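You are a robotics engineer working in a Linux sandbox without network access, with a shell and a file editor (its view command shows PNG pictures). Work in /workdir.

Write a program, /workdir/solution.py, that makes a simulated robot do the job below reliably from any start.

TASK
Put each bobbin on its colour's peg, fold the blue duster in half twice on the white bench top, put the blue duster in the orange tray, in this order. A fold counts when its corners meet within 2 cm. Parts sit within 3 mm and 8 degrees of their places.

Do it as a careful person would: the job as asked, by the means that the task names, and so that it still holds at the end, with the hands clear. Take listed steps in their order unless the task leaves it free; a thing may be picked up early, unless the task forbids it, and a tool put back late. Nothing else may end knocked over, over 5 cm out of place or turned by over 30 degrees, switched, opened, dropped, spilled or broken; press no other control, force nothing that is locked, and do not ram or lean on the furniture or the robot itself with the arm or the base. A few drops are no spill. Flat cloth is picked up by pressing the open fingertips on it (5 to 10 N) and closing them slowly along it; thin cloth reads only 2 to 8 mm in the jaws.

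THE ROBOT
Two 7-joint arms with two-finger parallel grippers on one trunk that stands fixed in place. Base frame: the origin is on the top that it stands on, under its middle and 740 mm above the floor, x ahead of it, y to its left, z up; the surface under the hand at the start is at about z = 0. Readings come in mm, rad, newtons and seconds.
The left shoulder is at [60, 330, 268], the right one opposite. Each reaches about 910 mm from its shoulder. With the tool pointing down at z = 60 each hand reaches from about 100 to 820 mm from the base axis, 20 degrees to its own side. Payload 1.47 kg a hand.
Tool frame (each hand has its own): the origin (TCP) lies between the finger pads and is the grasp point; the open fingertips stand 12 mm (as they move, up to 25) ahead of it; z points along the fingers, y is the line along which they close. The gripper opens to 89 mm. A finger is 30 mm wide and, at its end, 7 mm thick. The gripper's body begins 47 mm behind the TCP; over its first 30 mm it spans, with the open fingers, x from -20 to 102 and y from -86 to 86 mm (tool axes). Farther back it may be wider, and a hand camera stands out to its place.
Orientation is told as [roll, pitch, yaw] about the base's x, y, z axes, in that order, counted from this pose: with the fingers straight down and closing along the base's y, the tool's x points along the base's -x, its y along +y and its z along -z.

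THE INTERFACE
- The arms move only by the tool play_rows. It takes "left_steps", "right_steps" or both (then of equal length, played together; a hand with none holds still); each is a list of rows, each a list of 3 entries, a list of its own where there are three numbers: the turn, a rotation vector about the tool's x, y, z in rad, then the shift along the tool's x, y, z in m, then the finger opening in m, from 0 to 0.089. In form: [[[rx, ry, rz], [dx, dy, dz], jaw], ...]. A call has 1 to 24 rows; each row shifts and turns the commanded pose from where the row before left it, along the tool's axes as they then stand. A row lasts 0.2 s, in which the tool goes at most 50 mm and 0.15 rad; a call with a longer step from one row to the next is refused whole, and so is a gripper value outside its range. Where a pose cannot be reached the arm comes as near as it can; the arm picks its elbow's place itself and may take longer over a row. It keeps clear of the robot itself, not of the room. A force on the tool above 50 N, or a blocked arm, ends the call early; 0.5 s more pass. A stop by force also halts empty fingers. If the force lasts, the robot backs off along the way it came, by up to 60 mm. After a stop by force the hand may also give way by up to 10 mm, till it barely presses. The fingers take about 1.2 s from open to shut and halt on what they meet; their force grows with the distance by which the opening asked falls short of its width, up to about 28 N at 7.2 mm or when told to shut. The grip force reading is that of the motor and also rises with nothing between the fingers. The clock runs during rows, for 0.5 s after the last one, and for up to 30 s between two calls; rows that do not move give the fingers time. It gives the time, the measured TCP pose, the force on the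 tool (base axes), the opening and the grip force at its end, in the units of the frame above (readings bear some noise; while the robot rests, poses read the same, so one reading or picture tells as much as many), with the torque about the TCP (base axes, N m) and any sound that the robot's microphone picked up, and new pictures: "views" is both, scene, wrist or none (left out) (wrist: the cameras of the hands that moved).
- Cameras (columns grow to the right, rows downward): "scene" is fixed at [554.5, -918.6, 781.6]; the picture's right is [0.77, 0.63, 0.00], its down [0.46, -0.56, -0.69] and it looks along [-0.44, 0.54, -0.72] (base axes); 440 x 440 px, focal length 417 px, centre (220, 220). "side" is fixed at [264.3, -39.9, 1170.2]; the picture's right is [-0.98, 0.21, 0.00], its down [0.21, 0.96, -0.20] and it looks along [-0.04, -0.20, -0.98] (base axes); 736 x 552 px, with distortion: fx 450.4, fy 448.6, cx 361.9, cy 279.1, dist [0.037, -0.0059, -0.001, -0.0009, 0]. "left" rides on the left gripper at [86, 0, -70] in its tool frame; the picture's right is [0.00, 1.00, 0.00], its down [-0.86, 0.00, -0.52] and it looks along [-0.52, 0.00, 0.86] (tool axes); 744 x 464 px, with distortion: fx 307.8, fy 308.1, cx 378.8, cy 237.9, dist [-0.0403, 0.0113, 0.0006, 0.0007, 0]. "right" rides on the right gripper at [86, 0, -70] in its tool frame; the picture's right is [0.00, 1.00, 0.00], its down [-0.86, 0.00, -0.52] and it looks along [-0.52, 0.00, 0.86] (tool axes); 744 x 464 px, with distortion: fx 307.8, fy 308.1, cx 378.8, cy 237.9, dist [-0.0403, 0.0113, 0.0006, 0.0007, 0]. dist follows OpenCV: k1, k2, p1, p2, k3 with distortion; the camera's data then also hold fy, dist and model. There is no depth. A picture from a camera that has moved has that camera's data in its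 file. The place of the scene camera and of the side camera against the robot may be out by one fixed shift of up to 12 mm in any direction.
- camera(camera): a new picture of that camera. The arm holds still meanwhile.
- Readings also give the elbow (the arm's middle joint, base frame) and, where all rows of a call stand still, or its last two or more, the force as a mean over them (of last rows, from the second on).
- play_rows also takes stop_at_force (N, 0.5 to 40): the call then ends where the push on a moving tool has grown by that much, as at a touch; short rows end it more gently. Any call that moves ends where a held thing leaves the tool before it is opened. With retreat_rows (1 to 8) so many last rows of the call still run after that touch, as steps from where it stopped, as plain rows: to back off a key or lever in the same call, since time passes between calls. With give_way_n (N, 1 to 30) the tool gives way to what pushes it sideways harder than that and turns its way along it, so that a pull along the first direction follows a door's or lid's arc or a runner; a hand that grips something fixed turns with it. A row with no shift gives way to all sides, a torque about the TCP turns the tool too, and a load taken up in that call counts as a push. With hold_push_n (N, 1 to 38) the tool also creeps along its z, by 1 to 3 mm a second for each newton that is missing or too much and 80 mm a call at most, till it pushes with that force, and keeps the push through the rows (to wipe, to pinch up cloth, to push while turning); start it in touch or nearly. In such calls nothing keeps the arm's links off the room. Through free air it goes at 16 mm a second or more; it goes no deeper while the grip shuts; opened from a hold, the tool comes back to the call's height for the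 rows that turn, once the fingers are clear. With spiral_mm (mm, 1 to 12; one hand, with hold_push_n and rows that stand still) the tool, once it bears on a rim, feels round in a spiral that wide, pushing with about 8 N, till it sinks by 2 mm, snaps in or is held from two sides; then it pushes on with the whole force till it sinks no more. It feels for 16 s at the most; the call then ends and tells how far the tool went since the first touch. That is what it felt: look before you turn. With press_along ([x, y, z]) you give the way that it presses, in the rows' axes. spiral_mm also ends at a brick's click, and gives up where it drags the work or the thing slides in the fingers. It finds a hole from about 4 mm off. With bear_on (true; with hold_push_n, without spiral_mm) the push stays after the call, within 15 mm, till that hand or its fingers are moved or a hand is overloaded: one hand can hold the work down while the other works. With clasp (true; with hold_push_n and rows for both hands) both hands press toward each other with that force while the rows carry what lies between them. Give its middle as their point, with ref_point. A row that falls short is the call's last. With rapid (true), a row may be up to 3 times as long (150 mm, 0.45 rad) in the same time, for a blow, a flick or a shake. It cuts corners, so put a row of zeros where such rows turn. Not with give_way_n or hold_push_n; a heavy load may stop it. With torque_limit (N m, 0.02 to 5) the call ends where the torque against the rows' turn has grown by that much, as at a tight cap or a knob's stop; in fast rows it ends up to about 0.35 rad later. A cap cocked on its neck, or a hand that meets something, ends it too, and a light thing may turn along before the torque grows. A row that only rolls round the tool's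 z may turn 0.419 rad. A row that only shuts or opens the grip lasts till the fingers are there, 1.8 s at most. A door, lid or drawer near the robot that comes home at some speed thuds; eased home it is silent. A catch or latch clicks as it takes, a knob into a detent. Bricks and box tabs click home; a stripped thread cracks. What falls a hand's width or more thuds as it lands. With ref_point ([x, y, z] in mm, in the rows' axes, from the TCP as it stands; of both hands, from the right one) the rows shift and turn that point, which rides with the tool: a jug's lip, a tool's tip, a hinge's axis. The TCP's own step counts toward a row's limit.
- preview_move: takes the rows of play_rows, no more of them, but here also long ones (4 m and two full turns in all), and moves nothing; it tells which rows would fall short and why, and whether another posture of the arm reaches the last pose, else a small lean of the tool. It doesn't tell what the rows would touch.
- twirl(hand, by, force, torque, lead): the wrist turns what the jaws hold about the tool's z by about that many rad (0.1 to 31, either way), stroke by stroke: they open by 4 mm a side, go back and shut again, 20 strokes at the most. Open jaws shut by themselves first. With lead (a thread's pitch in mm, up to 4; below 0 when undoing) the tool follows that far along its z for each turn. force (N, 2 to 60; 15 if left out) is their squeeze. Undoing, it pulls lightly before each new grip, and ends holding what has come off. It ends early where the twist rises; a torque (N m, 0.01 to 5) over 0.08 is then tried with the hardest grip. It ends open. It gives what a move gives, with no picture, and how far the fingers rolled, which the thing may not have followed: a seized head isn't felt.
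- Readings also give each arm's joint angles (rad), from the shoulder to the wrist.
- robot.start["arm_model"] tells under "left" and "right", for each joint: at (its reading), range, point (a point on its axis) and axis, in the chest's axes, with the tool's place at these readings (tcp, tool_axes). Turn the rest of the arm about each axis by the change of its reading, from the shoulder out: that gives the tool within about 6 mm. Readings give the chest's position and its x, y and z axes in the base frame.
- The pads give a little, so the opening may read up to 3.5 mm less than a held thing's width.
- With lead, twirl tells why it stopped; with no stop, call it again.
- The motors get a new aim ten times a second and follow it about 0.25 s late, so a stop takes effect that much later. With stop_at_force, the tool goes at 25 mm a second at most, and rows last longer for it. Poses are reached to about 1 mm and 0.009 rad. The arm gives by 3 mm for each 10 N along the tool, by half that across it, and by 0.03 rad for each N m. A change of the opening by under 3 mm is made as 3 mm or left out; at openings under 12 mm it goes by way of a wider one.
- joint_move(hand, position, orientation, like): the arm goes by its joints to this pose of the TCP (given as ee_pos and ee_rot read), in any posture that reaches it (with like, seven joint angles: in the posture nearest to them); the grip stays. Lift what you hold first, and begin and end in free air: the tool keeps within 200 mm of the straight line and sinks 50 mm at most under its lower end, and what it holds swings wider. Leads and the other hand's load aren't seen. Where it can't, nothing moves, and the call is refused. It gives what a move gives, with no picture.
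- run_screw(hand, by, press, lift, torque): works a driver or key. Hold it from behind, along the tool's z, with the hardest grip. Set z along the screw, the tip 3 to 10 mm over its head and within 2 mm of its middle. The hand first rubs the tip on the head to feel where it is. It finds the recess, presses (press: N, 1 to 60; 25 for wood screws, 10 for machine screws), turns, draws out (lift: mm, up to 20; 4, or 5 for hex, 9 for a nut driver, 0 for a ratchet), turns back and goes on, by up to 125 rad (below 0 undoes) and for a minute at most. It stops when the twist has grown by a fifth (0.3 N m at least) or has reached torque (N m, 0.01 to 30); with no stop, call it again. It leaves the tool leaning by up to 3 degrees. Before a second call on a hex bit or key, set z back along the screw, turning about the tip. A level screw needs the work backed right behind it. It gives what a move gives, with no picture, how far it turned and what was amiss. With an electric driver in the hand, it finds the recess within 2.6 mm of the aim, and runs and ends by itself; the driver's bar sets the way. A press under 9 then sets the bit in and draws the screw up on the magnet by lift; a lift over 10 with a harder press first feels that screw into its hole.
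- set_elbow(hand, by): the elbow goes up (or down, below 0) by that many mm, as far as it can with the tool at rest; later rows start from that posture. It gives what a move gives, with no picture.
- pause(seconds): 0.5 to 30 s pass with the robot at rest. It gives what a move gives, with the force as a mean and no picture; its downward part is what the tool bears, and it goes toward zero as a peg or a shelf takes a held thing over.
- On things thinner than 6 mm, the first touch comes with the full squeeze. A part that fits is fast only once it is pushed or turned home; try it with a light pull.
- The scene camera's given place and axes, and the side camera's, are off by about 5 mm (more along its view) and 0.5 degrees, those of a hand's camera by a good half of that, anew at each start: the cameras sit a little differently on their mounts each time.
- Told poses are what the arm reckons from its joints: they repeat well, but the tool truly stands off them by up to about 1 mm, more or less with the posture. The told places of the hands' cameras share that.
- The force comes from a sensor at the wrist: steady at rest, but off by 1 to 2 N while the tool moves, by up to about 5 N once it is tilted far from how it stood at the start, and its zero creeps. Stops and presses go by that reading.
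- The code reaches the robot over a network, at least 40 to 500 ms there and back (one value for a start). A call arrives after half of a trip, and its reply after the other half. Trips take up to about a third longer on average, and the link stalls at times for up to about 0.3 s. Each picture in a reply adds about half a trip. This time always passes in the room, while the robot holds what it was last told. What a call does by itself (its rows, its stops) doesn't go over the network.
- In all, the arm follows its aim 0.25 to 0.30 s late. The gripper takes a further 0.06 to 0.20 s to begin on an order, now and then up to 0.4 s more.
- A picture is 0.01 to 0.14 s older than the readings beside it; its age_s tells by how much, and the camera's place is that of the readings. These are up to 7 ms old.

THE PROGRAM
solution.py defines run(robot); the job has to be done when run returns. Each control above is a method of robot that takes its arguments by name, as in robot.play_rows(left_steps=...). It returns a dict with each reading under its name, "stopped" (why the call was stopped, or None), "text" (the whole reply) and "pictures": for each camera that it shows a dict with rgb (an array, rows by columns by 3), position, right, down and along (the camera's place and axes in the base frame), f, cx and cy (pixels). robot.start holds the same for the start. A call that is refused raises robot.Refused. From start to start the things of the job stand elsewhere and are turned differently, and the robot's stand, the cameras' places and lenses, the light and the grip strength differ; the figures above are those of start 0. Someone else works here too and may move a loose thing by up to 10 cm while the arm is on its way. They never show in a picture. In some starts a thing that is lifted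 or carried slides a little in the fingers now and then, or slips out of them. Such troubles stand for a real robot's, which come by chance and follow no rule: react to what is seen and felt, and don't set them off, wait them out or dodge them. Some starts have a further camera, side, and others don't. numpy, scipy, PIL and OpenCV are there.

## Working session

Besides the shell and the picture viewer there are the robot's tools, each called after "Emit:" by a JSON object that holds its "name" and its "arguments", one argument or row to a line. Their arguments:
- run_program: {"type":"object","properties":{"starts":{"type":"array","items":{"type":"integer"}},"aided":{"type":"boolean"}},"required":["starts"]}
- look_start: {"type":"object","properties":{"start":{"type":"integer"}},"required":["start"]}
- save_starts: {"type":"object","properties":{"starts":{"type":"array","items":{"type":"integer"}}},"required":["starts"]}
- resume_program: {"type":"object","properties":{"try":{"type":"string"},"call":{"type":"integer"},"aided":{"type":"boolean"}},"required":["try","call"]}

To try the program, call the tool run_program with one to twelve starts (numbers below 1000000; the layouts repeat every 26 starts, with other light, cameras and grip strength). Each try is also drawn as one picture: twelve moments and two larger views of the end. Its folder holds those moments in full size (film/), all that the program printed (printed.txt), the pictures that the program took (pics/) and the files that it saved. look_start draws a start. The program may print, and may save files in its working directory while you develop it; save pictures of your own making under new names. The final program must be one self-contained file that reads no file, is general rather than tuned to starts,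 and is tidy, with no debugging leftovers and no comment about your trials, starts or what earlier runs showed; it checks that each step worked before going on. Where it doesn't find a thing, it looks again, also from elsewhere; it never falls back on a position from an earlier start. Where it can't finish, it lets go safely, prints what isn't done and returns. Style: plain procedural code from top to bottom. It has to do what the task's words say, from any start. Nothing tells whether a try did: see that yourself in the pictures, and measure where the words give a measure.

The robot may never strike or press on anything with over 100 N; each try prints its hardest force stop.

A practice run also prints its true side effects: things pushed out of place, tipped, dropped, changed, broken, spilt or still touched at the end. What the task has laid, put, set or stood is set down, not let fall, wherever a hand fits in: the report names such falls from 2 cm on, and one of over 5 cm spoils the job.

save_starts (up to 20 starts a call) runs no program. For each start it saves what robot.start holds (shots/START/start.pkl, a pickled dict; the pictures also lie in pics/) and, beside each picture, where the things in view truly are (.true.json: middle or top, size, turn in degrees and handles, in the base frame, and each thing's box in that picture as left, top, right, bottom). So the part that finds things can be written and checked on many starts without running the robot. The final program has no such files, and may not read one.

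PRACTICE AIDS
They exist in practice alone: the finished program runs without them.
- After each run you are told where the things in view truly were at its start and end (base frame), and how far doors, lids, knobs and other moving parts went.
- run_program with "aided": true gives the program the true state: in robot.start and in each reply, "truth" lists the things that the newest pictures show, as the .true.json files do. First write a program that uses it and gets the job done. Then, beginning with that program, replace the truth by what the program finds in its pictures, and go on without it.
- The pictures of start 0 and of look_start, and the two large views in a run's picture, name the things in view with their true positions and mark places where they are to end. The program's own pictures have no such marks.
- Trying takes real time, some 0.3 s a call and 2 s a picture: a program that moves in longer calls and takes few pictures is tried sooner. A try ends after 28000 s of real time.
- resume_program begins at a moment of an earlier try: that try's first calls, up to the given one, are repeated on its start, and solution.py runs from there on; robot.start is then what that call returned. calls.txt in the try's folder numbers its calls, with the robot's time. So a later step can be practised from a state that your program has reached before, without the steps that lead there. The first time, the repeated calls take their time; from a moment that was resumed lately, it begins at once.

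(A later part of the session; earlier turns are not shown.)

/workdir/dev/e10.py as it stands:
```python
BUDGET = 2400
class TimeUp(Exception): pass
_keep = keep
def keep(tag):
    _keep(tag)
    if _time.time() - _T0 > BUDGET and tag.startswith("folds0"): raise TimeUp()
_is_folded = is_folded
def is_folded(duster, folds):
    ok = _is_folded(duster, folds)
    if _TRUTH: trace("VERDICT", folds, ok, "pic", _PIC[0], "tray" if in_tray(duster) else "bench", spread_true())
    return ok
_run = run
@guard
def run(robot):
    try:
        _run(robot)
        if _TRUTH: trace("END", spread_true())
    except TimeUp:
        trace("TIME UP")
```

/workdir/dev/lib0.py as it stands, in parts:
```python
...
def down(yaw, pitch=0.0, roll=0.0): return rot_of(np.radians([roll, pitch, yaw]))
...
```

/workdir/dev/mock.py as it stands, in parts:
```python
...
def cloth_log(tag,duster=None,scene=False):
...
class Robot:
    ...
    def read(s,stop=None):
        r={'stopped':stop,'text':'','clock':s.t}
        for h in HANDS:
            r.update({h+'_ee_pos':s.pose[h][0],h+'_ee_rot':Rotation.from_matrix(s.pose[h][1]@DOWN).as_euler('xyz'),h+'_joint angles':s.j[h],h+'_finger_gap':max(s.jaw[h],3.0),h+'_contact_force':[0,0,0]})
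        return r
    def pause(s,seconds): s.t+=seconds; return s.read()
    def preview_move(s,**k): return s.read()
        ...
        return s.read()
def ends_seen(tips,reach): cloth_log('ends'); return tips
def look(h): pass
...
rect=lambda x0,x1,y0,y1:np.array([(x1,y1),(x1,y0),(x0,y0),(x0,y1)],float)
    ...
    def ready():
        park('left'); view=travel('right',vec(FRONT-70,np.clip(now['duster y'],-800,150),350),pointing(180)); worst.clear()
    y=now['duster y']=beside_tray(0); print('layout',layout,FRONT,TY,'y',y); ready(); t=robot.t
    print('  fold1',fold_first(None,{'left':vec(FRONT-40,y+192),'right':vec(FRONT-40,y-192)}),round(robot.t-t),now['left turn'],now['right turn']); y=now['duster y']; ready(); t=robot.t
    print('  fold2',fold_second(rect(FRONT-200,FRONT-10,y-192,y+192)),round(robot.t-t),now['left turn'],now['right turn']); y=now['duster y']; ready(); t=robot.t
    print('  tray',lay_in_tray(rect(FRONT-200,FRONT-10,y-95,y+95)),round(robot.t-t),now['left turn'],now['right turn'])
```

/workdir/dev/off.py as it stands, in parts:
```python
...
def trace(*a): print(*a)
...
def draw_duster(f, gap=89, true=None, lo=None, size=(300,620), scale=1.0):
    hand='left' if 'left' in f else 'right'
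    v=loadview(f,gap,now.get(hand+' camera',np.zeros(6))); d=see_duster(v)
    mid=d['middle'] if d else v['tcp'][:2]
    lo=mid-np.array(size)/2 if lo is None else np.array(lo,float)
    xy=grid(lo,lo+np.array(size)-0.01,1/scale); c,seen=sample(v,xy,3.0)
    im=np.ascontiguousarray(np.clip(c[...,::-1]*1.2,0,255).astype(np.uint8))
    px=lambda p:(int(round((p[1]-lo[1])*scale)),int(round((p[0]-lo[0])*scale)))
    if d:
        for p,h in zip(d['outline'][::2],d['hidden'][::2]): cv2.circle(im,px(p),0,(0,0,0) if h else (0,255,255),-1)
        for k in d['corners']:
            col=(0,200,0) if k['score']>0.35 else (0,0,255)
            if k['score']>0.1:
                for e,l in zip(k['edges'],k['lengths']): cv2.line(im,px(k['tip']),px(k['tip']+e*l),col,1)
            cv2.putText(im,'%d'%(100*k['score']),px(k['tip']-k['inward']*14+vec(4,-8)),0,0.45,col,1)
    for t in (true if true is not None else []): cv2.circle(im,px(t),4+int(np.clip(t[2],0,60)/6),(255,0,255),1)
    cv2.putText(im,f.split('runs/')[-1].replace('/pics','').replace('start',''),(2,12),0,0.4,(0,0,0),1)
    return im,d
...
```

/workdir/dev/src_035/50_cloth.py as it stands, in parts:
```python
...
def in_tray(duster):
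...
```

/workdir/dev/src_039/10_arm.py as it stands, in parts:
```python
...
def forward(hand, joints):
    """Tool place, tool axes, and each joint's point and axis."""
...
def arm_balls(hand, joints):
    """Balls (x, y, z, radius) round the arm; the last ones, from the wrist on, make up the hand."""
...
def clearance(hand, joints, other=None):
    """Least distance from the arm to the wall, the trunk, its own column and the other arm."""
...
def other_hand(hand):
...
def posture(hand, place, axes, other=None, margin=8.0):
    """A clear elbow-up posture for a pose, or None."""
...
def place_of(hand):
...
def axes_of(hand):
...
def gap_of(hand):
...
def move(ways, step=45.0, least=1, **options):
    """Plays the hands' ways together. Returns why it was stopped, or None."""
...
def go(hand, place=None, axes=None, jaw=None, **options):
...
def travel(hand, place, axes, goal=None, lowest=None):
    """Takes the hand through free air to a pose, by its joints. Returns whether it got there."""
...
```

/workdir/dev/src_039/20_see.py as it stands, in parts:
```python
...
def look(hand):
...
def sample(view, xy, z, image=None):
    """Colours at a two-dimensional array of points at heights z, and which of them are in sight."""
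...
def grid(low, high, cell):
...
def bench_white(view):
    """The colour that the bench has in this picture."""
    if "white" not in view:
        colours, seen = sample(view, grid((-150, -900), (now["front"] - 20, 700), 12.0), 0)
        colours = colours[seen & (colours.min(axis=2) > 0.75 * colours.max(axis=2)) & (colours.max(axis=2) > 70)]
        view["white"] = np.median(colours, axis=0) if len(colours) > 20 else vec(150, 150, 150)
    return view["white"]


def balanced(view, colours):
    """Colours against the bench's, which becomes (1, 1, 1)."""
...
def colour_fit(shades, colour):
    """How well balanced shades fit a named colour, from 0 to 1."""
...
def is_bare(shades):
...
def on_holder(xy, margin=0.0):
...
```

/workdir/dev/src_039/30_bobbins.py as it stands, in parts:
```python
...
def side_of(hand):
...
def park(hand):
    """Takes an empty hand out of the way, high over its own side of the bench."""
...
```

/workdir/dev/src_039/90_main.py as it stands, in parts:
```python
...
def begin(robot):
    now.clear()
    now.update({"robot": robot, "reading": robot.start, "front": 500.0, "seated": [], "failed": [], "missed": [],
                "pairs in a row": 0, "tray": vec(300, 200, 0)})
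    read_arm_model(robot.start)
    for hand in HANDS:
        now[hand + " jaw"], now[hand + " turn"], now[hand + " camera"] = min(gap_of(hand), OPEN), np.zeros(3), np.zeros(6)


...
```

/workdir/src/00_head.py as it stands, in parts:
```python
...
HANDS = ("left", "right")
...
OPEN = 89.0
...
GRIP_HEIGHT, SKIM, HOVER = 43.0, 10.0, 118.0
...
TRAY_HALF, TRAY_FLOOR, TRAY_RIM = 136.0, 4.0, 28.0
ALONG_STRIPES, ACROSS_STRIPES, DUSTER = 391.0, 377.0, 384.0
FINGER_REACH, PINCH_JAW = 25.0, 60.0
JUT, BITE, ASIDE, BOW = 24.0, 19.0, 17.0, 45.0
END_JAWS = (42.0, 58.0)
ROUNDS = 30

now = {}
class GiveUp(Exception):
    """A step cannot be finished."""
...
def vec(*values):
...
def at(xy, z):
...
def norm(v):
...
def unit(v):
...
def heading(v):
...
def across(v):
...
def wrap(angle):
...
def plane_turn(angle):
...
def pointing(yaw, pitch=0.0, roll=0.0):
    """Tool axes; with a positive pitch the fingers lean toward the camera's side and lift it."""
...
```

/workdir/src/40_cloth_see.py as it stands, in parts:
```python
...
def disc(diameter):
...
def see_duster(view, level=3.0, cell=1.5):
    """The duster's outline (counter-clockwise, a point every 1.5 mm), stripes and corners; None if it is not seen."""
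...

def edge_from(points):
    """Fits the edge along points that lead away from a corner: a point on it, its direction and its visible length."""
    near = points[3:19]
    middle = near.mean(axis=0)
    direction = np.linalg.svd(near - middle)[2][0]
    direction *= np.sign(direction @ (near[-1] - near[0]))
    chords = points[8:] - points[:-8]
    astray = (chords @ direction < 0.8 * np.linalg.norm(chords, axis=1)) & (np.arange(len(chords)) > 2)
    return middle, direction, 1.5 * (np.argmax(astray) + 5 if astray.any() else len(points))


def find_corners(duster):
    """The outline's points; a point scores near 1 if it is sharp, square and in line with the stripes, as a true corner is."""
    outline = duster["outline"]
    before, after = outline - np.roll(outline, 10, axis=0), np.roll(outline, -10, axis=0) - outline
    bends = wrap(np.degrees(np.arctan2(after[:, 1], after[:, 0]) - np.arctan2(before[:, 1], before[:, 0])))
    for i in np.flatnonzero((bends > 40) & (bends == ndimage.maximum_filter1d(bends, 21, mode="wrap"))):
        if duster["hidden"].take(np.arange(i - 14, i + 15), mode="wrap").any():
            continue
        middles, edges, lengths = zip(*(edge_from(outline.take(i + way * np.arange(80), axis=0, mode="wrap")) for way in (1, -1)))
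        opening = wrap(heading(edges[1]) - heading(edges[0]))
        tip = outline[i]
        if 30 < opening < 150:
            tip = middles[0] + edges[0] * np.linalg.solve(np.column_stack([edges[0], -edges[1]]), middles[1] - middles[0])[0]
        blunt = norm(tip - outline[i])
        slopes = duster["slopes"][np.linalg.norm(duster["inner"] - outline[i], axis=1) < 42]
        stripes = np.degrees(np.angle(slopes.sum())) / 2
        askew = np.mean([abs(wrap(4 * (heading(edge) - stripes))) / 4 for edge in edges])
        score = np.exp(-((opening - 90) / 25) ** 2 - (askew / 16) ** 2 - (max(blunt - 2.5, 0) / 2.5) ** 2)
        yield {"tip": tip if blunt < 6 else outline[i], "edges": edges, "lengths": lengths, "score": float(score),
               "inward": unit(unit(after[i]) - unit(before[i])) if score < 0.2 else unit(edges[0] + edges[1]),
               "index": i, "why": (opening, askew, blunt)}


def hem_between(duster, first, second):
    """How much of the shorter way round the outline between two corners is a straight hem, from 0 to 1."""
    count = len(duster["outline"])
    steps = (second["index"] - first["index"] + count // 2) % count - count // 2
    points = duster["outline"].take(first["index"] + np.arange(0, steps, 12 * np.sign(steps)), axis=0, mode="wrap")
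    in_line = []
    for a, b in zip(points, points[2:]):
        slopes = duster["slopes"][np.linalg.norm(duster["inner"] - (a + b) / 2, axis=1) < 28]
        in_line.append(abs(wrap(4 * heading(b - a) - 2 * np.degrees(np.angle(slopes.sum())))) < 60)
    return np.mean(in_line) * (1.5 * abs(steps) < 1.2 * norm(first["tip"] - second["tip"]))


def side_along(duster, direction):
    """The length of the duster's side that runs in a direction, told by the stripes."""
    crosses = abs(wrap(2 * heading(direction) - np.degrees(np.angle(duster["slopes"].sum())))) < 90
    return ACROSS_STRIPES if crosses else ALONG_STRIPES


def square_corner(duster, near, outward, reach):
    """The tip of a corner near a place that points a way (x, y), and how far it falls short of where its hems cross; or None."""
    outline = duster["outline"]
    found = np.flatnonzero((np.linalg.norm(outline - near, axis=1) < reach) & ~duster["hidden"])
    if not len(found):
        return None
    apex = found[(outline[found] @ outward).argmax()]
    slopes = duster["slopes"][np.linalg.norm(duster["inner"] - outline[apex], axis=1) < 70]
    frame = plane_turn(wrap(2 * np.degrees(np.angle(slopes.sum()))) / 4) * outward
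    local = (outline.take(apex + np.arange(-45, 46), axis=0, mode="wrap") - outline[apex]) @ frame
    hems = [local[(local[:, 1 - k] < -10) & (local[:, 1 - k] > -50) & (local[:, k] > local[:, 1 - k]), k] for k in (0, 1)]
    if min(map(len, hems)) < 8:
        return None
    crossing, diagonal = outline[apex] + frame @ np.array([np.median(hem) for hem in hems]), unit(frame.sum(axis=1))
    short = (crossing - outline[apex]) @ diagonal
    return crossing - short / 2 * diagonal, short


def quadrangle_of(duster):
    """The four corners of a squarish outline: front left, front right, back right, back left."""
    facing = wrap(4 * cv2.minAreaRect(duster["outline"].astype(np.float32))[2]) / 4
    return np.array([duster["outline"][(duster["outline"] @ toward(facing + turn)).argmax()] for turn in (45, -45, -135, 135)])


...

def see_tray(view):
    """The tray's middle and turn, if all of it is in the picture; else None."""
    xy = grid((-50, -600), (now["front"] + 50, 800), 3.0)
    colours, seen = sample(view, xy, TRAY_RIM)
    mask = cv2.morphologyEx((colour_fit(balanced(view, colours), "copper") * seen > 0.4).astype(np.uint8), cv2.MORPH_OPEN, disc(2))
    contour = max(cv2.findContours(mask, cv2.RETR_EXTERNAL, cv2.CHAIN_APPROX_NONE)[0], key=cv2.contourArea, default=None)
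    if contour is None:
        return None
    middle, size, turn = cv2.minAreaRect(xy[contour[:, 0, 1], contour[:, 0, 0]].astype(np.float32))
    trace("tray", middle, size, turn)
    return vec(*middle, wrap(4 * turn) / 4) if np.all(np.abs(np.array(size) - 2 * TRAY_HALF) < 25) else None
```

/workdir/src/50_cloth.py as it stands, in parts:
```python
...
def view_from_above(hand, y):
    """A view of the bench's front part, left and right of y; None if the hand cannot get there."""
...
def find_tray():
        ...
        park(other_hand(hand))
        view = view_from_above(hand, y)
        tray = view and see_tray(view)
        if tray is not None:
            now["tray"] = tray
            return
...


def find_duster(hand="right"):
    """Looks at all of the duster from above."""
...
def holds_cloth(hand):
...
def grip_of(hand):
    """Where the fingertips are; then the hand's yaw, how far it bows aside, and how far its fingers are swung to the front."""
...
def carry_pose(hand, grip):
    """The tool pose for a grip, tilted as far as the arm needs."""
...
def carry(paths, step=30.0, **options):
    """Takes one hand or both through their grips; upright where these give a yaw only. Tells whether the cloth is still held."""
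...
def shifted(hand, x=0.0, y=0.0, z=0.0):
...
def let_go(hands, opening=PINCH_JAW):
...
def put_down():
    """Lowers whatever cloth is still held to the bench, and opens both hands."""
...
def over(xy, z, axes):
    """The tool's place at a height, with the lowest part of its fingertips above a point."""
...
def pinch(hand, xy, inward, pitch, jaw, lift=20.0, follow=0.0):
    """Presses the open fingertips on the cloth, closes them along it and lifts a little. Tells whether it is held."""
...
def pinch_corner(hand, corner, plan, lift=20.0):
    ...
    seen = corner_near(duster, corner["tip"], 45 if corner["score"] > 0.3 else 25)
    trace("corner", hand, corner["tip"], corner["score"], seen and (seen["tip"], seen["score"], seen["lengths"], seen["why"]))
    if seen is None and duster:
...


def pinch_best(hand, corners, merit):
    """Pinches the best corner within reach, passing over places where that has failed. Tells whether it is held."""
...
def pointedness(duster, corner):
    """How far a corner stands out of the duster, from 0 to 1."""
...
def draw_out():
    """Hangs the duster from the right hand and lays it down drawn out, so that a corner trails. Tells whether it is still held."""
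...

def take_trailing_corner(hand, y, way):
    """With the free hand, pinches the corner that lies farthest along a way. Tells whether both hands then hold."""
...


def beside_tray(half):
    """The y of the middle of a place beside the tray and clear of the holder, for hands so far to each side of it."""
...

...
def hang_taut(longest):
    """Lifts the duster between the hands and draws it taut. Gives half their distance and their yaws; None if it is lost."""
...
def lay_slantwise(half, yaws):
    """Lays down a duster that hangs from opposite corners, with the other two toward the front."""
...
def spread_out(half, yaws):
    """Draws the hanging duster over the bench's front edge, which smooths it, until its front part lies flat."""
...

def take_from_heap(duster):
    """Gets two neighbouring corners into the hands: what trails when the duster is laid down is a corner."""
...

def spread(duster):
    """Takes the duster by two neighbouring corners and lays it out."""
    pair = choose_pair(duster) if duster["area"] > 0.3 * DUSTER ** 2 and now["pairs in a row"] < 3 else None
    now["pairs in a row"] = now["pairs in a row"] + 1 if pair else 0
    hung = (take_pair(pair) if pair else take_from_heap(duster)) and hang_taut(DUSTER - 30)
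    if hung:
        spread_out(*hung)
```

View /workdir/v/a.png

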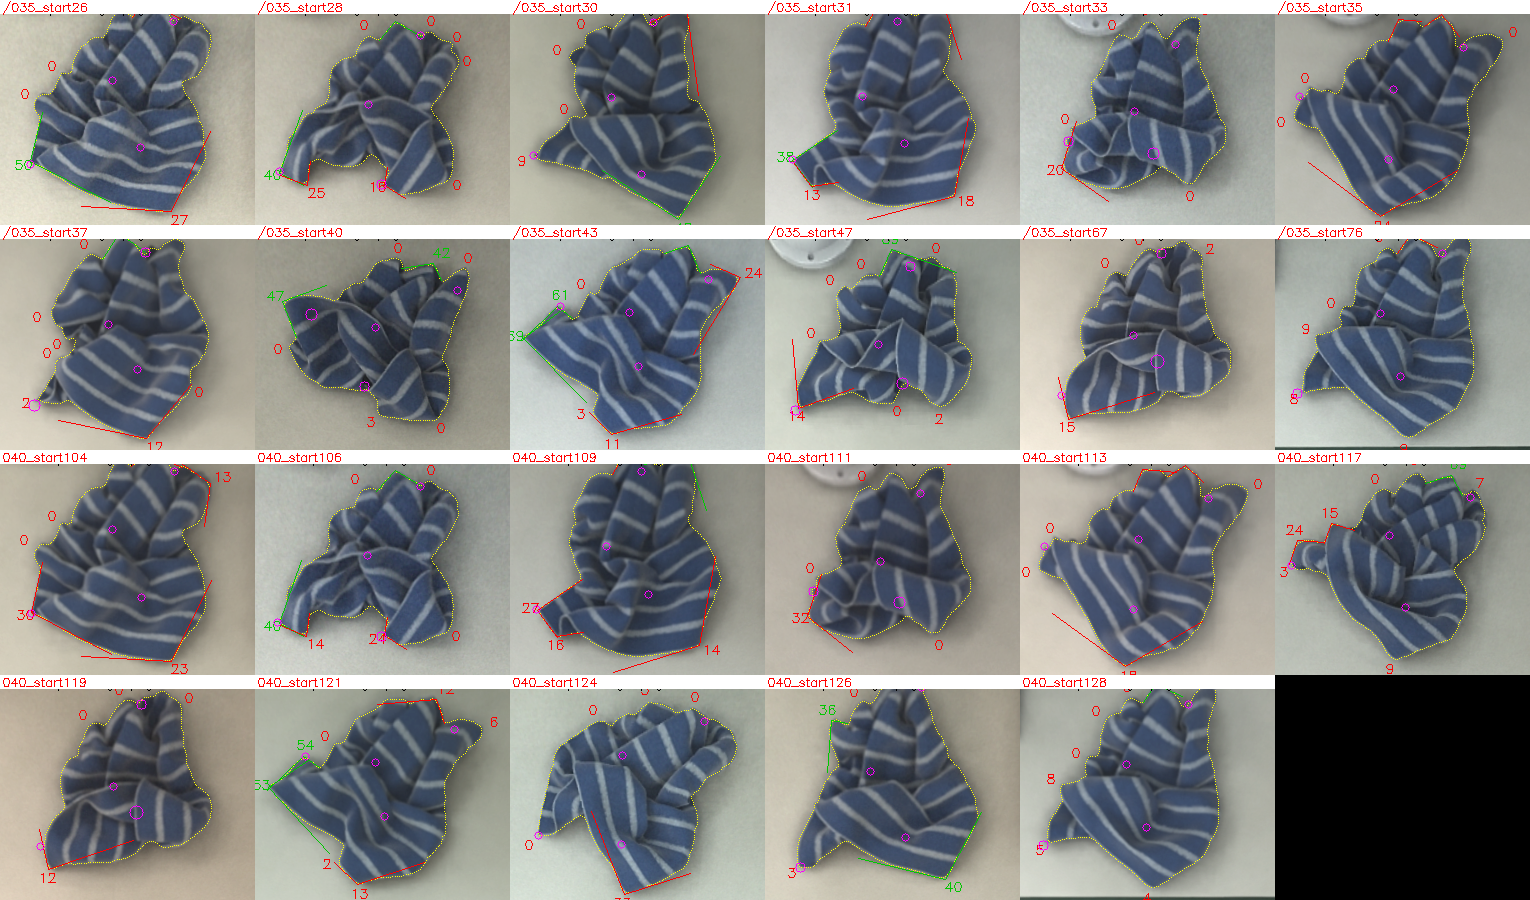

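```bash
cd /workdir && cat > dev/t45.py <<'EOF'
exec(open('/workdir/dev/off.py').read())
np.set_printoptions(precision=2)
now['front']=502.
j=vec(0.09,-0.80,-0.69,2.46,-0.08,1.48,1.60)
tcp,tool,pts,ax=forward('left',j); print(tcp,tool[:,2]); print(pts.round()); print(arm_balls('left',j)[:9].round().tolist(), clearance('left',j))
for sw in (45,25,10,0):
  for g in ((283,458),(214,450),(214,350),(214,250),(164,200)):
    p,a,_=carry_pose('left',vec(*g,245,295,-45,sw)); q=posture('left',p,a,margin=-100)
    print(sw,g,a[:,2],q.round(2).tolist(),round(clearance('left',q)))
EOF
python3 dev/t45.py; grep -h "STOPPED" runs/040_*/log.txt | grep -v "sank and bears" | cut -c1-200; grep -n "" runs/040_start119/calls.txt | sed -n '360,366p' | cut -c1-160
```

```text
[281.73 455.9  268.2 ] [ 0.04 -0.4  -0.92]
[[  60.  330.  268.]
 [  60.  330.  268.]
 [-149.  349.  472.]
 [-118.  380.  501.]
 [ 200.  527.  503.]
 [ 200.  527.  503.]
 [ 275.  516.  405.]]
[[-45.0, 339.0, 370.0, 65.0], [-149.0, 349.0, 472.0, 58.0], [-139.0, 424.0, 476.0, 65.0], [-98.0, 335.0, 526.0, 65.0], [-23.0, 424.0, 502.0, 62.0], [89.0, 476.0, 502.0, 62.0], [200.0, 527.0, 503.0, 62.0], [271.0, 552.0, 488.0, 50.0], [274.0, 524.0, 424.0, 46.0]] -34.497388358254796
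45 (283, 458) [-0.1  -0.38 -0.92] [-0.75, -0.45, 0.0, 2.34, 0.22, 1.59, 1.12] 71
45 (214, 450) [-0.2  -0.49 -0.85] [-0.89, -0.47, 0.0, 2.37, 0.16, 1.78, 1.03] 72
45 (214, 350) [-0.56 -0.38 -0.74] [-0.39, -0.42, 0.0, 2.39, 0.14, 1.9, 1.6] 64
45 (214, 250) [-0.53  0.   -0.85] [0.26, -0.54, 0.0, 2.42, 0.14, 1.8, 2.22] 30
45 (164, 200) [-0.38  0.24 -0.89] [0.75, -0.64, 0.0, 2.47, 0.08, 1.77, 2.67] 32
25 (283, 458) [-0.28 -0.3  -0.91] [-0.61, -0.36, 0.0, 2.26, 0.08, 1.66, 1.31] 91
25 (214, 450) [-0.28 -0.3  -0.91] [-0.72, -0.57, 0.0, 2.42, 0.04, 1.71, 1.21] 46
25 (214, 350) [-0.57 -0.34 -0.75] [-0.35, -0.43, 0.0, 2.39, 0.12, 1.9, 1.63] 60
25 (214, 250) [-0.67 -0.1  -0.73] [0.14, -0.38, 0.0, 2.36, 0.2, 1.88, 2.18] 66
25 (164, 200) [-0.58  0.08 -0.81] [0.51, -0.56, 0.0, 2.46, 0.22, 1.82, 2.53] 39
10 (283, 458) [-0.51 -0.3  -0.81] [-0.53, -0.15, 0.0, 2.1, 0.0, 1.82, 1.45] 138
10 (214, 450) [-0.51 -0.3  -0.81] [-0.6, -0.36, 0.0, 2.3, -0.04, 1.83, 1.38] 90
10 (214, 350) [-0.51 -0.3  -0.81] [-0.34, -0.53, 0.0, 2.43, 0.12, 1.86, 1.63] 36
10 (214, 250) [-0.63 -0.24 -0.74] [0.03, -0.45, 0.0, 2.42, 0.27, 1.86, 2.04] 48
10 (164, 200) [-0.68 -0.07 -0.73] [0.34, -0.5, 0.0, 2.47, 0.32, 1.87, 2.39] 42
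0 (283, 458) [-0.64 -0.3  -0.71] [-0.48, -0.0, 0.0, 2.0, -0.04, 1.93, 1.53] 167
0 (214, 450) [-0.64 -0.3  -0.71] [-0.54, -0.22, 0.0, 2.23, -0.08, 1.91, 1.47] 121
0 (214, 350) [-0.64 -0.3  -0.71] [-0.31, -0.36, 0.0, 2.36, 0.1, 1.93, 1.7] 76
0 (214, 250) [-0.64 -0.3  -0.71] [-0.02, -0.43, 0.0, 2.42, 0.3, 1.88, 1.96] 54
0 (164, 200) [-0.72 -0.19 -0.66] [0.23, -0.48, 0.0, 2.49, 0.37, 1.89, 2.26] 44
[116|185|c81] STOPPED play_rows stopped in row 9 (right hand): the held thing left the tool; the commanded pose is now the measured one (379.60, 446.50, 399.60) (0.30, -0.40, -0.40) (-0.32, -0.43, -0.
[555|1393|c363] STOPPED play_rows stopped in row 7 (left hand): the arm was blocked (forearm on something outside); the commanded pose is now th (283.10, 458.00, 269.00) (-0.30, -0.30, -0.40) (0.09, -
[148|231|c99] STOPPED play_rows stopped in row 9 (right hand): the held thing left the tool; the commanded pose is now the measured one (379.50, 446.30, 399.90) (0.60, -0.20, -0.20) (-0.33, -0.43, -0.
360:360 546.0 s play_rows
361:361 548.6 s play_rows
362:362 554.9 s play_rows
363:363 557.6 s play_rows
364:364 561.5 s play_rows
365:365 565.0 s play_rows
366:366 566.3 s play_rows
```

```bash
cd /workdir && cp -r src dev/src_040 && python3 - <<'EOF'
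def edit(p, *pairs):
    s=open(p).read()
    for a,b in pairs:
        if isinstance(a,tuple): a=s[s.index(a[0]):(s.index(a[1]) if a[1] else len(s))]
        assert s.count(a)==1,(p,a,s.count(a))
        s=s.replace(a,b)
    open(p,'w').write(s)
open('dev/ed.py','w').write('''def edit(p, *pairs):
    p='/workdir/'+p; s=open(p).read()
    for a,b in pairs:
        if isinstance(a,tuple): a=s[s.index(a[0]):(s.index(a[1],s.index(a[0])) if a[1] else len(s))]
        assert s.count(a)==1,(p,a,s.count(a))
        s=s.replace(a,b)
    open(p,'w').write(s)
''')
edit('src/20_see.py', ('''        colours = colours[seen & (colours.min(axis=2) > 0.75 * colours.max(axis=2)) & (colours.max(axis=2) > 70)]
        view["white"] = np.median(colours, axis=0) if len(colours) > 20 else vec(150, 150, 150)
''','''        colours = np.vstack([colours[seen], vec(150, 150, 150)])
        lightest = np.median(colours[colours.min(axis=1) >= np.percentile(colours.min(axis=1), 85)], axis=0)
        view["white"] = np.median(np.vstack([colours[is_bare(colours / (lightest + 1))], lightest]), axis=0)
'''))
edit('src/40_cloth_see.py',
 (('def hem_between','def side_along'),''),
 (('def square_corner','def quadrangle_of'),'''def square_corner(duster, near, outward, reach):
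    """The tip of a corner near a place that points a way (x, y), and how far it falls short of where its hems cross; or None."""
    outline = duster["outline"]
    found = np.flatnonzero((np.linalg.norm(outline - near, axis=1) < reach) & ~duster["hidden"])
    if not len(found):
        return None
    apex = found[(outline[found] @ outward).argmax()]
    slopes = duster["slopes"][np.linalg.norm(duster["inner"] - outline[apex], axis=1) < 70]
    frame = plane_turn(wrap(2 * np.degrees(np.angle(slopes.sum()))) / 4) * outward
    local = (outline.take(apex + np.arange(-45, 46), axis=0, mode="wrap") - outline[apex]) @ frame
    hems = [local[(local[:, 1 - k] < -10) & (local[:, 1 - k] > -50) & (local[:, k] > local[:, 1 - k]), k] for k in (0, 1)]
    if min(map(len, hems)) < 8:
        return outline[apex], np.inf
    crossing, diagonal = outline[apex] + frame @ np.array([np.median(hem) for hem in hems]), unit(frame.sum(axis=1))
    short = (crossing - outline[apex]) @ diagonal
    return crossing - short / 2 * diagonal if abs(short) < BLUNT else outline[apex], short


'''),
 (('def see_tray',None),'''def see_tray(views):
    """The tray's middle and turn, if the pictures show all its sides; else None."""
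    xy = grid((-50, -600), (now["front"] + 150, 800), 3.0)
    orange = np.zeros(xy.shape[:2], np.uint8)
    for view in views:
        colours, seen = sample(view, xy, TRAY_RIM)
        orange |= colour_fit(balanced(view, colours), "copper") * seen > 0.4
    orange[on_holder(xy, 40)] = 0
    _, labels, stats, _ = cv2.connectedComponentsWithStats(cv2.morphologyEx(orange, cv2.MORPH_OPEN, disc(2)))
    points = xy[(labels > 0) & (stats[labels, cv2.CC_STAT_AREA] > 300)]
    if not len(points):
        return None
    middle, size, turn = cv2.minAreaRect(points.astype(np.float32))
    trace("tray", middle, size, turn)
    return vec(*middle, wrap(4 * turn) / 4) if np.all(np.abs(np.array(size) - 2 * TRAY_HALF) < 25) else None
'''),
 ('''        yield {"tip": tip if blunt < 6 else outline[i], "edges": edges, "lengths": lengths, "score": float(score),
               "inward": unit(unit(after[i]) - unit(before[i])) if score < 0.2 else unit(edges[0] + edges[1]),
               "index": i, "why": (opening, askew, blunt)}
''','''        yield {"tip": tip if blunt < 6 else outline[i], "score": float(score),
               "inward": unit(unit(after[i]) - unit(before[i])) if score < 0.2 else unit(edges[0] + edges[1])}
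'''),
 (('def edge_from','def find_corners'),'''def edge_from(points):
    """Fits the edge along points that lead away from a corner: a point on it, and its direction."""
    middle = points.mean(axis=0)
    direction = np.linalg.svd(points - middle)[2][0]
    return middle, direction * np.sign(direction @ (points[-1] - points[0]))


'''),
 ('middles, edges, lengths = zip(*(edge_from(outline.take(i + way * np.arange(80), axis=0','middles, edges = zip(*(edge_from(outline.take(i + way * np.arange(3, 19), axis=0'))
edit('src/00_head.py',('END_JAWS = (42.0, 58.0)\n','END_JAWS = (42.0, 58.0)\nBLUNT, ONE_LAYER = 18.0, 2.35\n'))
edit('src/50_cloth.py',
 ('tray = view and see_tray(view)','tray = view and see_tray([view])'),
 (''', seen and (seen["tip"], seen["score"], seen["lengths"], seen["why"]))''',''', seen and (seen["tip"], seen["score"]))'''),
 (('def take_trailing_corner','def beside_tray'),'''def trailing_corners(hand, y, way):
    """The corners that the free hand sees lying farthest along a way, and how far the duster reaches from the other hand."""
    view = view_from_above(hand, y)
    duster, grip = view and see_duster(view), grip_of(other_hand(hand))[:2]
    if not duster:
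        return [], 0.0
    cloth_log("trailing", duster)
    end = (duster["outline"] @ way).max()
    corners = [corner for corner in duster["corners"] if corner["tip"] @ way > end - 90 and norm(corner["tip"] - grip) > 170]
    return corners, np.linalg.norm(duster["outline"] - grip, axis=1).max()


def take_trailing_corner(hand, y, way, thickest):
    """With the free hand, pinches the corner that lies farthest along a way; a thicker grip is tried anew. Tells whether both hold."""
    for last in (False, False, True):
        if pinch_best(hand, trailing_corners(hand, y, way)[0], lambda corner: corner["score"] + corner["tip"] @ way / 80):
            if last or gap_of(hand) < thickest:
                break
            let_go([hand])
    return all(holds_cloth(hand) for hand in HANDS)


def draw_out_fully(duster):
    """Draws the duster out, and again by what trails, till it is as long as from corner to corner. Tells whether it is held."""
    middle = {"tip": duster["middle"], "inward": vec(0, 1), "score": -2.0}
    corners, way = duster["corners"] + [middle], vec(0, -1)
    for last in (False, False, False, True):
        def merit(corner):
            return pointedness(duster, corner) * (way[1] < 0) + 0.3 * corner["score"] + corner["tip"] @ way / 400

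        if not pinch_best("right", corners, merit) or not draw_out():
            return False
        way = vec(0, 1)
        corners, length = trailing_corners("left", grip_of("right")[1] + 400, way)
        trace("drawn length", length)
        if last or length > DUSTER + 10:
            return True
        let_go(["right"])
        park("left")


'''),
 (('def take_from_heap',None),'''def spread(duster):
    """Gets two neighbouring corners into the hands, as what trails when the duster is laid down is a corner, and lays it out."""
    if not draw_out_fully(duster) or not take_trailing_corner("left", grip_of("right")[1] + 400, vec(0, 1), OPEN):
        return
    hung = hang_taut(np.sqrt(2) * DUSTER - 55)
    if not hung or not lay_slantwise(*hung):
        return
    let_go(["right"])
    hung = take_trailing_corner("right", grip_of("left")[1] - 250, vec(1, 0), 3.5) and hang_taut(DUSTER - 30)
    if hung:
        spread_out(*hung)
'''))
edit('src/90_main.py',('"pairs in a row": 0, ',''))
EOF
cat > src/60_fold.py <<'EOF'


# ---------------------------------------------------------------- folding

def within(tip, back, aside):
    """The point so far behind a corner, and so far in from the duster's side."""
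    return tip + (-back, aside * np.sign(now["duster y"] - tip[1]))


def ends_seen(tips, reach, blunt=np.inf):
    """The corner that each hand's camera sees near its tip; None if one is missing or too blunt."""
    corners = {}
    for hand, tip in tips.items():
        duster = see_duster(look(hand))
        corners[hand] = duster and square_corner(duster, tip, np.sign(tip - (now["edge"] - 130, now["duster y"])), reach)
    trace("ends", now["edge"], corners)
    cloth_log("ends")
    found = all(corner and corner[1] <= blunt for corner in corners.values())
    return {hand: corner[0] for hand, corner in corners.items()} if found else None


def pressing(hand, tip, z):
    """The pose of the nearly shut fingers over the cloth just behind a front corner."""
    return at(within(tip, 42, 20), z + FINGER_REACH), pointing(180 + 90 * side_of(hand)), 12.0


def slide(tips, goals):
    """Presses on front corners and slides them to their goals. Gives where they are then seen, or None."""
    move({hand: [pressing(hand, tip, 26)] for hand, tip in tips.items()}, 20.0)
    move({hand: [pressing(hand, tip, -3)] for hand, tip in tips.items()}, 5.0, stop_at_force=2)
    move({hand: [(None, None, None)] for hand in tips}, least=3, hold_push_n=3)
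    move({hand: [pressing(hand, goal, grip_of(hand)[2])] for hand, goal in goals.items()}, 6.0, hold_push_n=3)
    move({hand: [pressing(hand, goal, z) for z in (26, 90)] for hand, goal in goals.items()}, 20.0)
    return ends_seen(goals, 40)


def bring_to_edge(tips):
    """Slides front corners till they jut out over the edge; any that droop are first slid back. Gives where they are, or None."""
    move({hand: [(None, None, 12.0)] for hand in tips})
    if not all(travel(hand, *pressing(hand, tips[hand], 90)[:2]) for hand in HANDS[::-1] if hand in tips):
        return None
    tips = ends_seen(tips, 40)
    for _ in range(3):
        if tips and any(tip[0] > now["edge"] + 3 for tip in tips.values()):
            tips = slide(tips, {hand: tip - (40, 0) for hand, tip in tips.items()})
        elif tips:
            ends = np.array(list(tips.values()))
            y, half = ends[:, 1].mean(), norm(ends[0] - ends[-1]) / 2
            tips = slide(tips, {hand: vec(now["edge"] + JUT, y + side_of(hand) * half) for hand in tips})
            if tips and all(tip[0] > now["edge"] + 5 for tip in tips.values()):
                return {hand: vec(now["edge"] + JUT, tip[1]) for hand, tip in tips.items()}
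    return None


def on_lower_finger(point, axes, jaw):
    """The tool's pose and opening that put the end of the lower finger's pad at a point."""
    reach = FINGER_REACH - 13 * (jaw / OPEN) ** 2.6
    return point - reach * axes[:, 2] + jaw / 2 * np.sign(axes[2, 1]) * axes[:, 1], axes, jaw


def scooping_way(hand, tip):
    """How a hand brings a finger up under a corner that juts out, close by the edge, and shuts on it; or None."""
    x, y = within(tip, BITE, ASIDE)
    for slant in (10, 25, 35, 45):
        yaw, bow = 180 + (90 + slant) * side_of(hand), -BOW * side_of(hand)
        axes, face = pointing(yaw, 0, bow), now["edge"] + 4 + 15 * np.sin(np.radians(slant))
        way = [on_lower_finger(vec(*point), axes, jaw) for *point, jaw in (
            (face + 32, y, 40, 76), (face + 32, y, -32, 76), (face, y, -32, 76), (face, y, 7, 76),
            (x, y, 7, 76), (x, y, 7, 50), (x, y, 7, 25), (x, y, 7, 0), (x, y, 7, 0))]
        if posture(hand, way[1][0] + (12, 0, 0), axes) is not None:
            now[hand + " turn"] = vec(yaw, bow, 0)
            return way
    return None


def scoop(tips):
    """Brings front corners to the edge and takes them by their faces. Tells whether all are held."""
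    tips = bring_to_edge(tips)
    if not tips:
        return False
    ways = {hand: scooping_way(hand, tip) for hand, tip in tips.items()}
    move({hand: [(None, None, 76.0)] for hand in ways})
    if not all(way and travel(hand, *way[0][:2], lowest=60) for hand, way in ways.items()):
        return False
    if move({hand: way[1:5] for hand, way in ways.items()}, stop_at_force=6):
        return False
    move({hand: way[5:] for hand, way in ways.items()}, least=3)
    cloth_log("scooped")
    return all(holds_cloth(hand) for hand in ways)


def lift_hem(swing):
    """Lifts the held corners and swings the fingers down. Gives half the distance of the hands, or None."""
    held = carry({hand: [shifted(hand, -15, 0, 110) + (0, 0, 0, 0, 0, swing)] for hand in HANDS}, 20.0)
    return (grip_of("left") - grip_of("right"))[1] / 2 if held else None


def slip_out(hands):
    """Lifts the upper fingers, and draws the lower ones out from under what they hold."""
    for out in (0, 36):
        ways = {}
        for hand in hands:
            axes = axes_of(hand)
            end = place_of(hand) - on_lower_finger(np.zeros(3), axes, now[hand + " jaw"])[0]
            ways[hand] = [on_lower_finger(end - at(out * unit(axes[:2, 2]), 0), axes, 30.0)]
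        move(ways, least=5)
    carry({hand: [shifted(hand, z=25), shifted(hand, 0, 90 * side_of(hand), 100)] for hand in hands})
    cloth_log("left")


def lay_on(places, way, turns):
    """Brings the held corners down on their places, coming along a way and turning the hands. Tells whether they were still held."""
    held = carry({hand: [(*(places[hand] - short * way), z, *(turns[hand] + share * (grip_of(hand)[3:] - turns[hand])))
                         for short, z, share in ((35, 60, 0.4), (8, 22, 0), (0, 11, 0))] for hand in HANDS}, 10.0)
    cloth_log("placed")
    return held


def carry_hem(stations, y, half, step):
    """Takes the held hem through stations: how far behind the edge it is, and how high."""
    return carry({hand: [(now["edge"] - back, y + side_of(hand) * half, z, *grip_of(hand)[3:]) for back, z in stations]
                  for hand in HANDS}, step)


def front_corners(duster):
    """The ends of the duster's front side, for the left and the right hand."""
    return dict(zip(HANDS, quadrangle_of(duster)))


def lies_open(duster):
    """Whether more than half of the duster shows, with a long side toward the front."""
    left, right = quadrangle_of(duster)[:2]
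    return duster["area"] > 0.52 * DUSTER ** 2 and left[1] - right[1] > 250 and abs(left[0] - right[0]) < 180


def fold_first(duster):
    """Hangs the duster from its front corners, draws it in over the edge, and lays these corners on the free ones.

    If a corner is not as it should be, they are laid down short, for the free ones to be taken next. Tells whether it folded.
    """
    tips = front_corners(duster)
    hang = 2 * DUSTER - side_along(duster, tips["left"] - tips["right"]) - BITE
    half = scoop(tips) and lift_hem(BOW)
    y = now["duster y"] = min(beside_tray(0), -210)
    if not half or not carry_hem([(-45, hang + 30)], y, half - 2, 25.0):
        return False
    now["robot"].pause(seconds=2.0)
    cloth_log("hangs")
    clean = all(gap_of(hand) < ONE_LAYER for hand in HANDS)
    carry_hem([(-55, hang - 120)], y, half - 2, 20.0)
    for height in (232, 246):
        if not carry_hem([(120, 230), (235, height), (245, 165), (170, 160), (115, 115)], y, half - 2, 17.0):
            return False
        tips = ends_seen({hand: vec(now["edge"] - 35, y + side_of(hand) * DUSTER / 2) for hand in HANDS}, 80, BLUNT)
        if not tips or all(tip[0] < now["edge"] - 3 for tip in tips.values()):
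            break
    span = norm(tips["left"] - tips["right"]) if tips else 0
    clean = clean and span > DUSTER - 25 and abs(span - 2 * (half + ASIDE)) < 22
    trace("clean", clean, span, 2 * (half + ASIDE))
    y = (tips["left"][1] + tips["right"][1]) / 2 if clean else y
    places = {hand: vec(tips[hand][0] - 24 if clean else now["edge"] - 170, y + side_of(hand) * (half - 2)) for hand in HANDS}
    held = lay_on(places, vec(1, 0), {hand: grip_of(hand)[3:] * (1, 1, 0) for hand in HANDS})
    slip_out(HANDS)
    return held and clean


def take_left_side(duster):
    """The right hand takes the two left corners, and the left hand the fold's end behind them. Gives the left hand's bite, or None."""
    front_left, _, _, back_left = quadrangle_of(duster)
    if not scoop({"right": front_left}) or not ONE_LAYER < gap_of("right") < 6 or not carry({"right": [shifted("right", z=6)]}, 8.0):
        return None
    now["left turn"], end = vec(0, 0, 0), {"left": back_left + (now["edge"] + JUT - front_left[0], 0)}
    for jaw in END_JAWS:
        go("left", jaw=jaw)
        end = end and travel("left", at(end["left"] + (10, 0), HOVER), pointing(0)) and ends_seen(end, 60)
        if end and pinch("left", end["left"] + (13, 5 - jaw / 2), vec(0, -1), 0, jaw, 8.0, jaw / 2):
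            return jaw - 5
    return None


def fold_second(duster):
    """Lifts the left side of the halved duster, which draws the rest near, and turns it over. Tells whether it folded."""
    bite = take_left_side(duster)
    if not bite:
        return False
    top = min(now["tray"][1] - TRAY_HALF + 5, 10)
    left, right = grip_of("left"), grip_of("right")
    span, x = right[0] - left[0], max(front_corners(duster)["right"][0] - BITE, now["edge"] - 75)
    path = (((left[1] + top) / 2, 100, right[3:]), (top, 225, (150, 15, -35)), (top - 20, 165, (180, 0, -45)),
            (top - 65, 160, (210, -15, -35)), (top - 120, 115, (240, -30, -20)))
    if not carry({"left": [(x - span, y, z, 0) for y, z, _ in path],
                  "right": [(x, y + (bite - ASIDE) * share, z, *turn) for (y, z, turn), share in zip(path, (0.7, 0, 0, -0.5, -0.7))]}, 16.0):
        return False
    now["duster y"] = top - 120
    tips = ends_seen({"left": vec(x - span, top - 230), "right": vec(x + BITE, top - 230)}, 80)
    if not tips:
        return False
    ahead = unit(tips["right"] - tips["left"])
    place = tips["right"] - 24 * ahead + 9 * across(ahead)
    held = lay_on({"left": place - (span - 1) * ahead + (0.7 * bite - ASIDE) * across(ahead), "right": place}, -across(ahead),
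                  {"left": vec(heading(ahead), 0, 0), "right": vec(275, -BOW, 0)})
    slip_out(["right"])
    let_go(["left"], 40.0)
    return held


def lay_in_tray(duster):
    """Takes the folded duster by its front corners, sets its back down at the tray's back and lays it forward."""
    front_left, front_right, back_right, back_left = quadrangle_of(duster)
    depth = (front_left + front_right - back_left - back_right)[0] / 2 - BITE
    half = scoop(front_corners(duster)) and all(3 < gap_of(hand) < 10 for hand in HANDS) and lift_hem(30)
    if not half or not carry_hem([(60, depth + 70)], now["duster y"], half, 25.0):
        return
    carry_hem([(60, depth + 70)], now["tray"][1], half, 25.0)
    for hand in HANDS:
        now["reading"] = now["robot"].set_elbow(hand=hand, by=100)
    for ahead, z in ((70, depth + 70), (10, depth + 60)):
        x, y = max(now["tray"][0] - TRAY_HALF + 30, 150), now["tray"][1]
        if not carry_hem([(now["edge"] - x - ahead, z)], y, half, 20.0):
            return
        tray = see_tray([look(hand) for hand in HANDS])
        now["tray"] = now["tray"] if tray is None else tray
    cloth_log("over tray")
    x, y = max(now["tray"][0] - TRAY_HALF + 30, 150), now["tray"][1]
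    now["duster y"] = y
    carry({hand: [(x + 10, y + side_of(hand) * half, depth + 60, *grip_of(hand)[3:])]
           + [(x + (depth - 5) * cosine, y + side_of(hand) * half, TRAY_FLOOR + 10 + (depth - 15) * sine, *grip_of(hand)[3:5], 20 + 10 * sine)
              for cosine, sine in map(toward, (85, 65, 45, 25, 10, 0))] for hand in HANDS}, 12.0)
    cloth_log("in tray")
    slip_out(HANDS)


def is_folded(duster, folds):
    """Whether the duster has the outline that so many folds give it."""
    corners = quadrangle_of(duster)
    sides = np.linalg.norm(corners - np.roll(corners, -1, axis=0), axis=1)
    fill = duster["area"] / cv2.contourArea(corners.astype(np.float32))
    trace("outline", folds, corners.round().tolist(), sides, fill)
    return np.abs(sides - DUSTER / vec(folds, 2, folds, 2)).max() < 36 and abs(fill - 1.05) < 0.12


def beyond_tray(duster):
    """How far each point of the duster's outline lies outside the tray."""
    return np.abs((duster["outline"] - now["tray"][:2]) @ plane_turn(now["tray"][2])).max(axis=1) - TRAY_HALF


def fold_duster():
    """Looks at the duster and takes the next step, until it lies in the tray folded twice; a spoilt fold is done afresh."""
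    find_tray()
    now["duster y"], folds, tries = now["tray"][1] - 350, 0, 0
    for _ in range(ROUNDS):
        duster = find_duster()
        if folds and not is_folded(duster, folds):
            folds, tries = 0, TRIES
        keep(f"folds{folds}_{_}")
        if folds == 2:
            find_tray()
            if beyond_tray(duster).max() < -4:
                return
        if tries >= TRIES or (folds == 0 and not lies_open(duster)) or (folds == 2 and beyond_tray(duster).min() < -20):
            spread(duster)
            folds, tries = 0, 0
        elif folds == 2:
            lay_in_tray(duster)
            tries += 1
        elif fold_second(duster) if folds else fold_first(duster):
            folds, tries = folds + 1, 0
        else:
            tries += 1
        put_down()
    raise GiveUp("the duster is not folded and in the tray")
EOF
sed -i 's/^ROUNDS = 30/ROUNDS, TRIES = 30, 3/' src/00_head.py
python3 - <<'EOF'
exec(open('/workdir/dev/ed.py').read())
edit('dev/mock.py',("def ends_seen(tips,reach): cloth_log('ends'); return tips","def ends_seen(tips,reach,blunt=0): cloth_log('ends'); return tips\ndef see_tray(v): return None"),
("    def pause(s","    def set_elbow(s,**k): return s.read()\n    def pause(s"),
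("h+'_finger_gap':max(s.jaw[h],3.0)","h+'_finger_gap':max(s.jaw[h],GAP)"),
("ready(); t=robot.t\n    print('  fold1',fold_first(None,{'left':vec(FRONT-40,y+192),'right':vec(FRONT-40,y-192)})","ready(); t=robot.t; GAP=float(os.environ.get('GAP',2))\n    print('  fold1',fold_first(rect(FRONT-300,FRONT-40,y-192,y+192))"),
("    print('  fold2',fold_second(rect(FRONT-200,FRONT-10,","    GAP=3.5; print('  fold2',fold_second(rect(FRONT-230,FRONT-40,"),
("rect(FRONT-200,FRONT-10,y-95","rect(FRONT-230,FRONT-40,y-95"),("LIM=12","LIM=12; GAP=2"))
edit('dev/e10.py',('"tray" if in_tray(duster) else "bench"','"tray" if beyond_tray(duster).max() < 0 else "bench"'))
edit('dev/off.py',("""            if k['score']>0.1:
                for e,l in zip(k['edges'],k['lengths']): cv2.line(im,px(k['tip']),px(k['tip']+e*l),col,1)
""",""))
EOF
grep -n "def on_holder" -A6 src/20_see.py; python3 build.py && python3 dev/mock.py 0 5 4 15 24; GAP=3 python3 dev/mock.py 0 5 17 | grep -B2 fold1
```

```text
273:def on_holder(xy, margin=0.0):
274-    return np.all(np.abs((xy - now["holder"][:2]) @ plane_turn(now["holder"][2])) < PLATE_HALF + margin, axis=-1)
275-
276-
277-def level_at(xy):
278-    return PLATE_TOP if on_holder(xy) else 0.0
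279-
1861 lines
layout 0 450.0 125.0 y -261.5
  fold1 True 53 [295. -45.   0.] [80. 45.  0.]
    ends r 11 [408, -19, 180]
  fold2 True 57 [0. 0. 0.] [275. -45.   0.]
  tray None 50 [280. -45.  20.] [80. 45. 20.]
layout 5 500.0 175.0 y -211.5
  fold1 True 55 [305. -45.   0.] [80. 45.  0.]
  fold2 True 57 [0. 0. 0.] [275. -45.   0.]
  tray None 50 [295. -45.  20.] [80. 45. 20.]
layout 4 500.0 275.0 y -111.5
  fold1 True 53 [280. -45.   0.] [80. 45.  0.]
  fold2 True 57 [0. 0. 0.] [275. -45.   0.]
  tray None 51 [295. -45.  20.] [80. 45. 20.]
layout 15 500.0 375.0 y -11.5
  fold1 True 52 [280. -45.   0.] [80. 45.  0.]
  fold2 True 57 [0. 0. 0.] [275. -45.   0.]
  tray None 52 [295. -45.  20.] [80. 45. 20.]
layout 24 500.0 475.0 y 135.5
  fold1 True 54 [280. -45.   0.] [65. 45.  0.]
  fold2 True 57 [0. 0. 0.] [275. -45.   0.]
  tray None 54 [295. -45.  20.] [80. 45. 20.]
layout 0 450.0 125.0 y -261.5
  fold1 False 53 [295. -45.   0.] [80. 45.  0.]
--
  tray None 50 [280. -45.  20.] [80. 45. 20.]
layout 5 500.0 175.0 y -211.5
  fold1 False 55 [305. -45.   0.] [80. 45.  0.]
--
  tray None 50 [295. -45.  20.] [80. 45. 20.]
layout 17 500.0 175.0 y -211.5
  fold1 False 55 [305. -45.   0.] [80. 45.  0.]
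```

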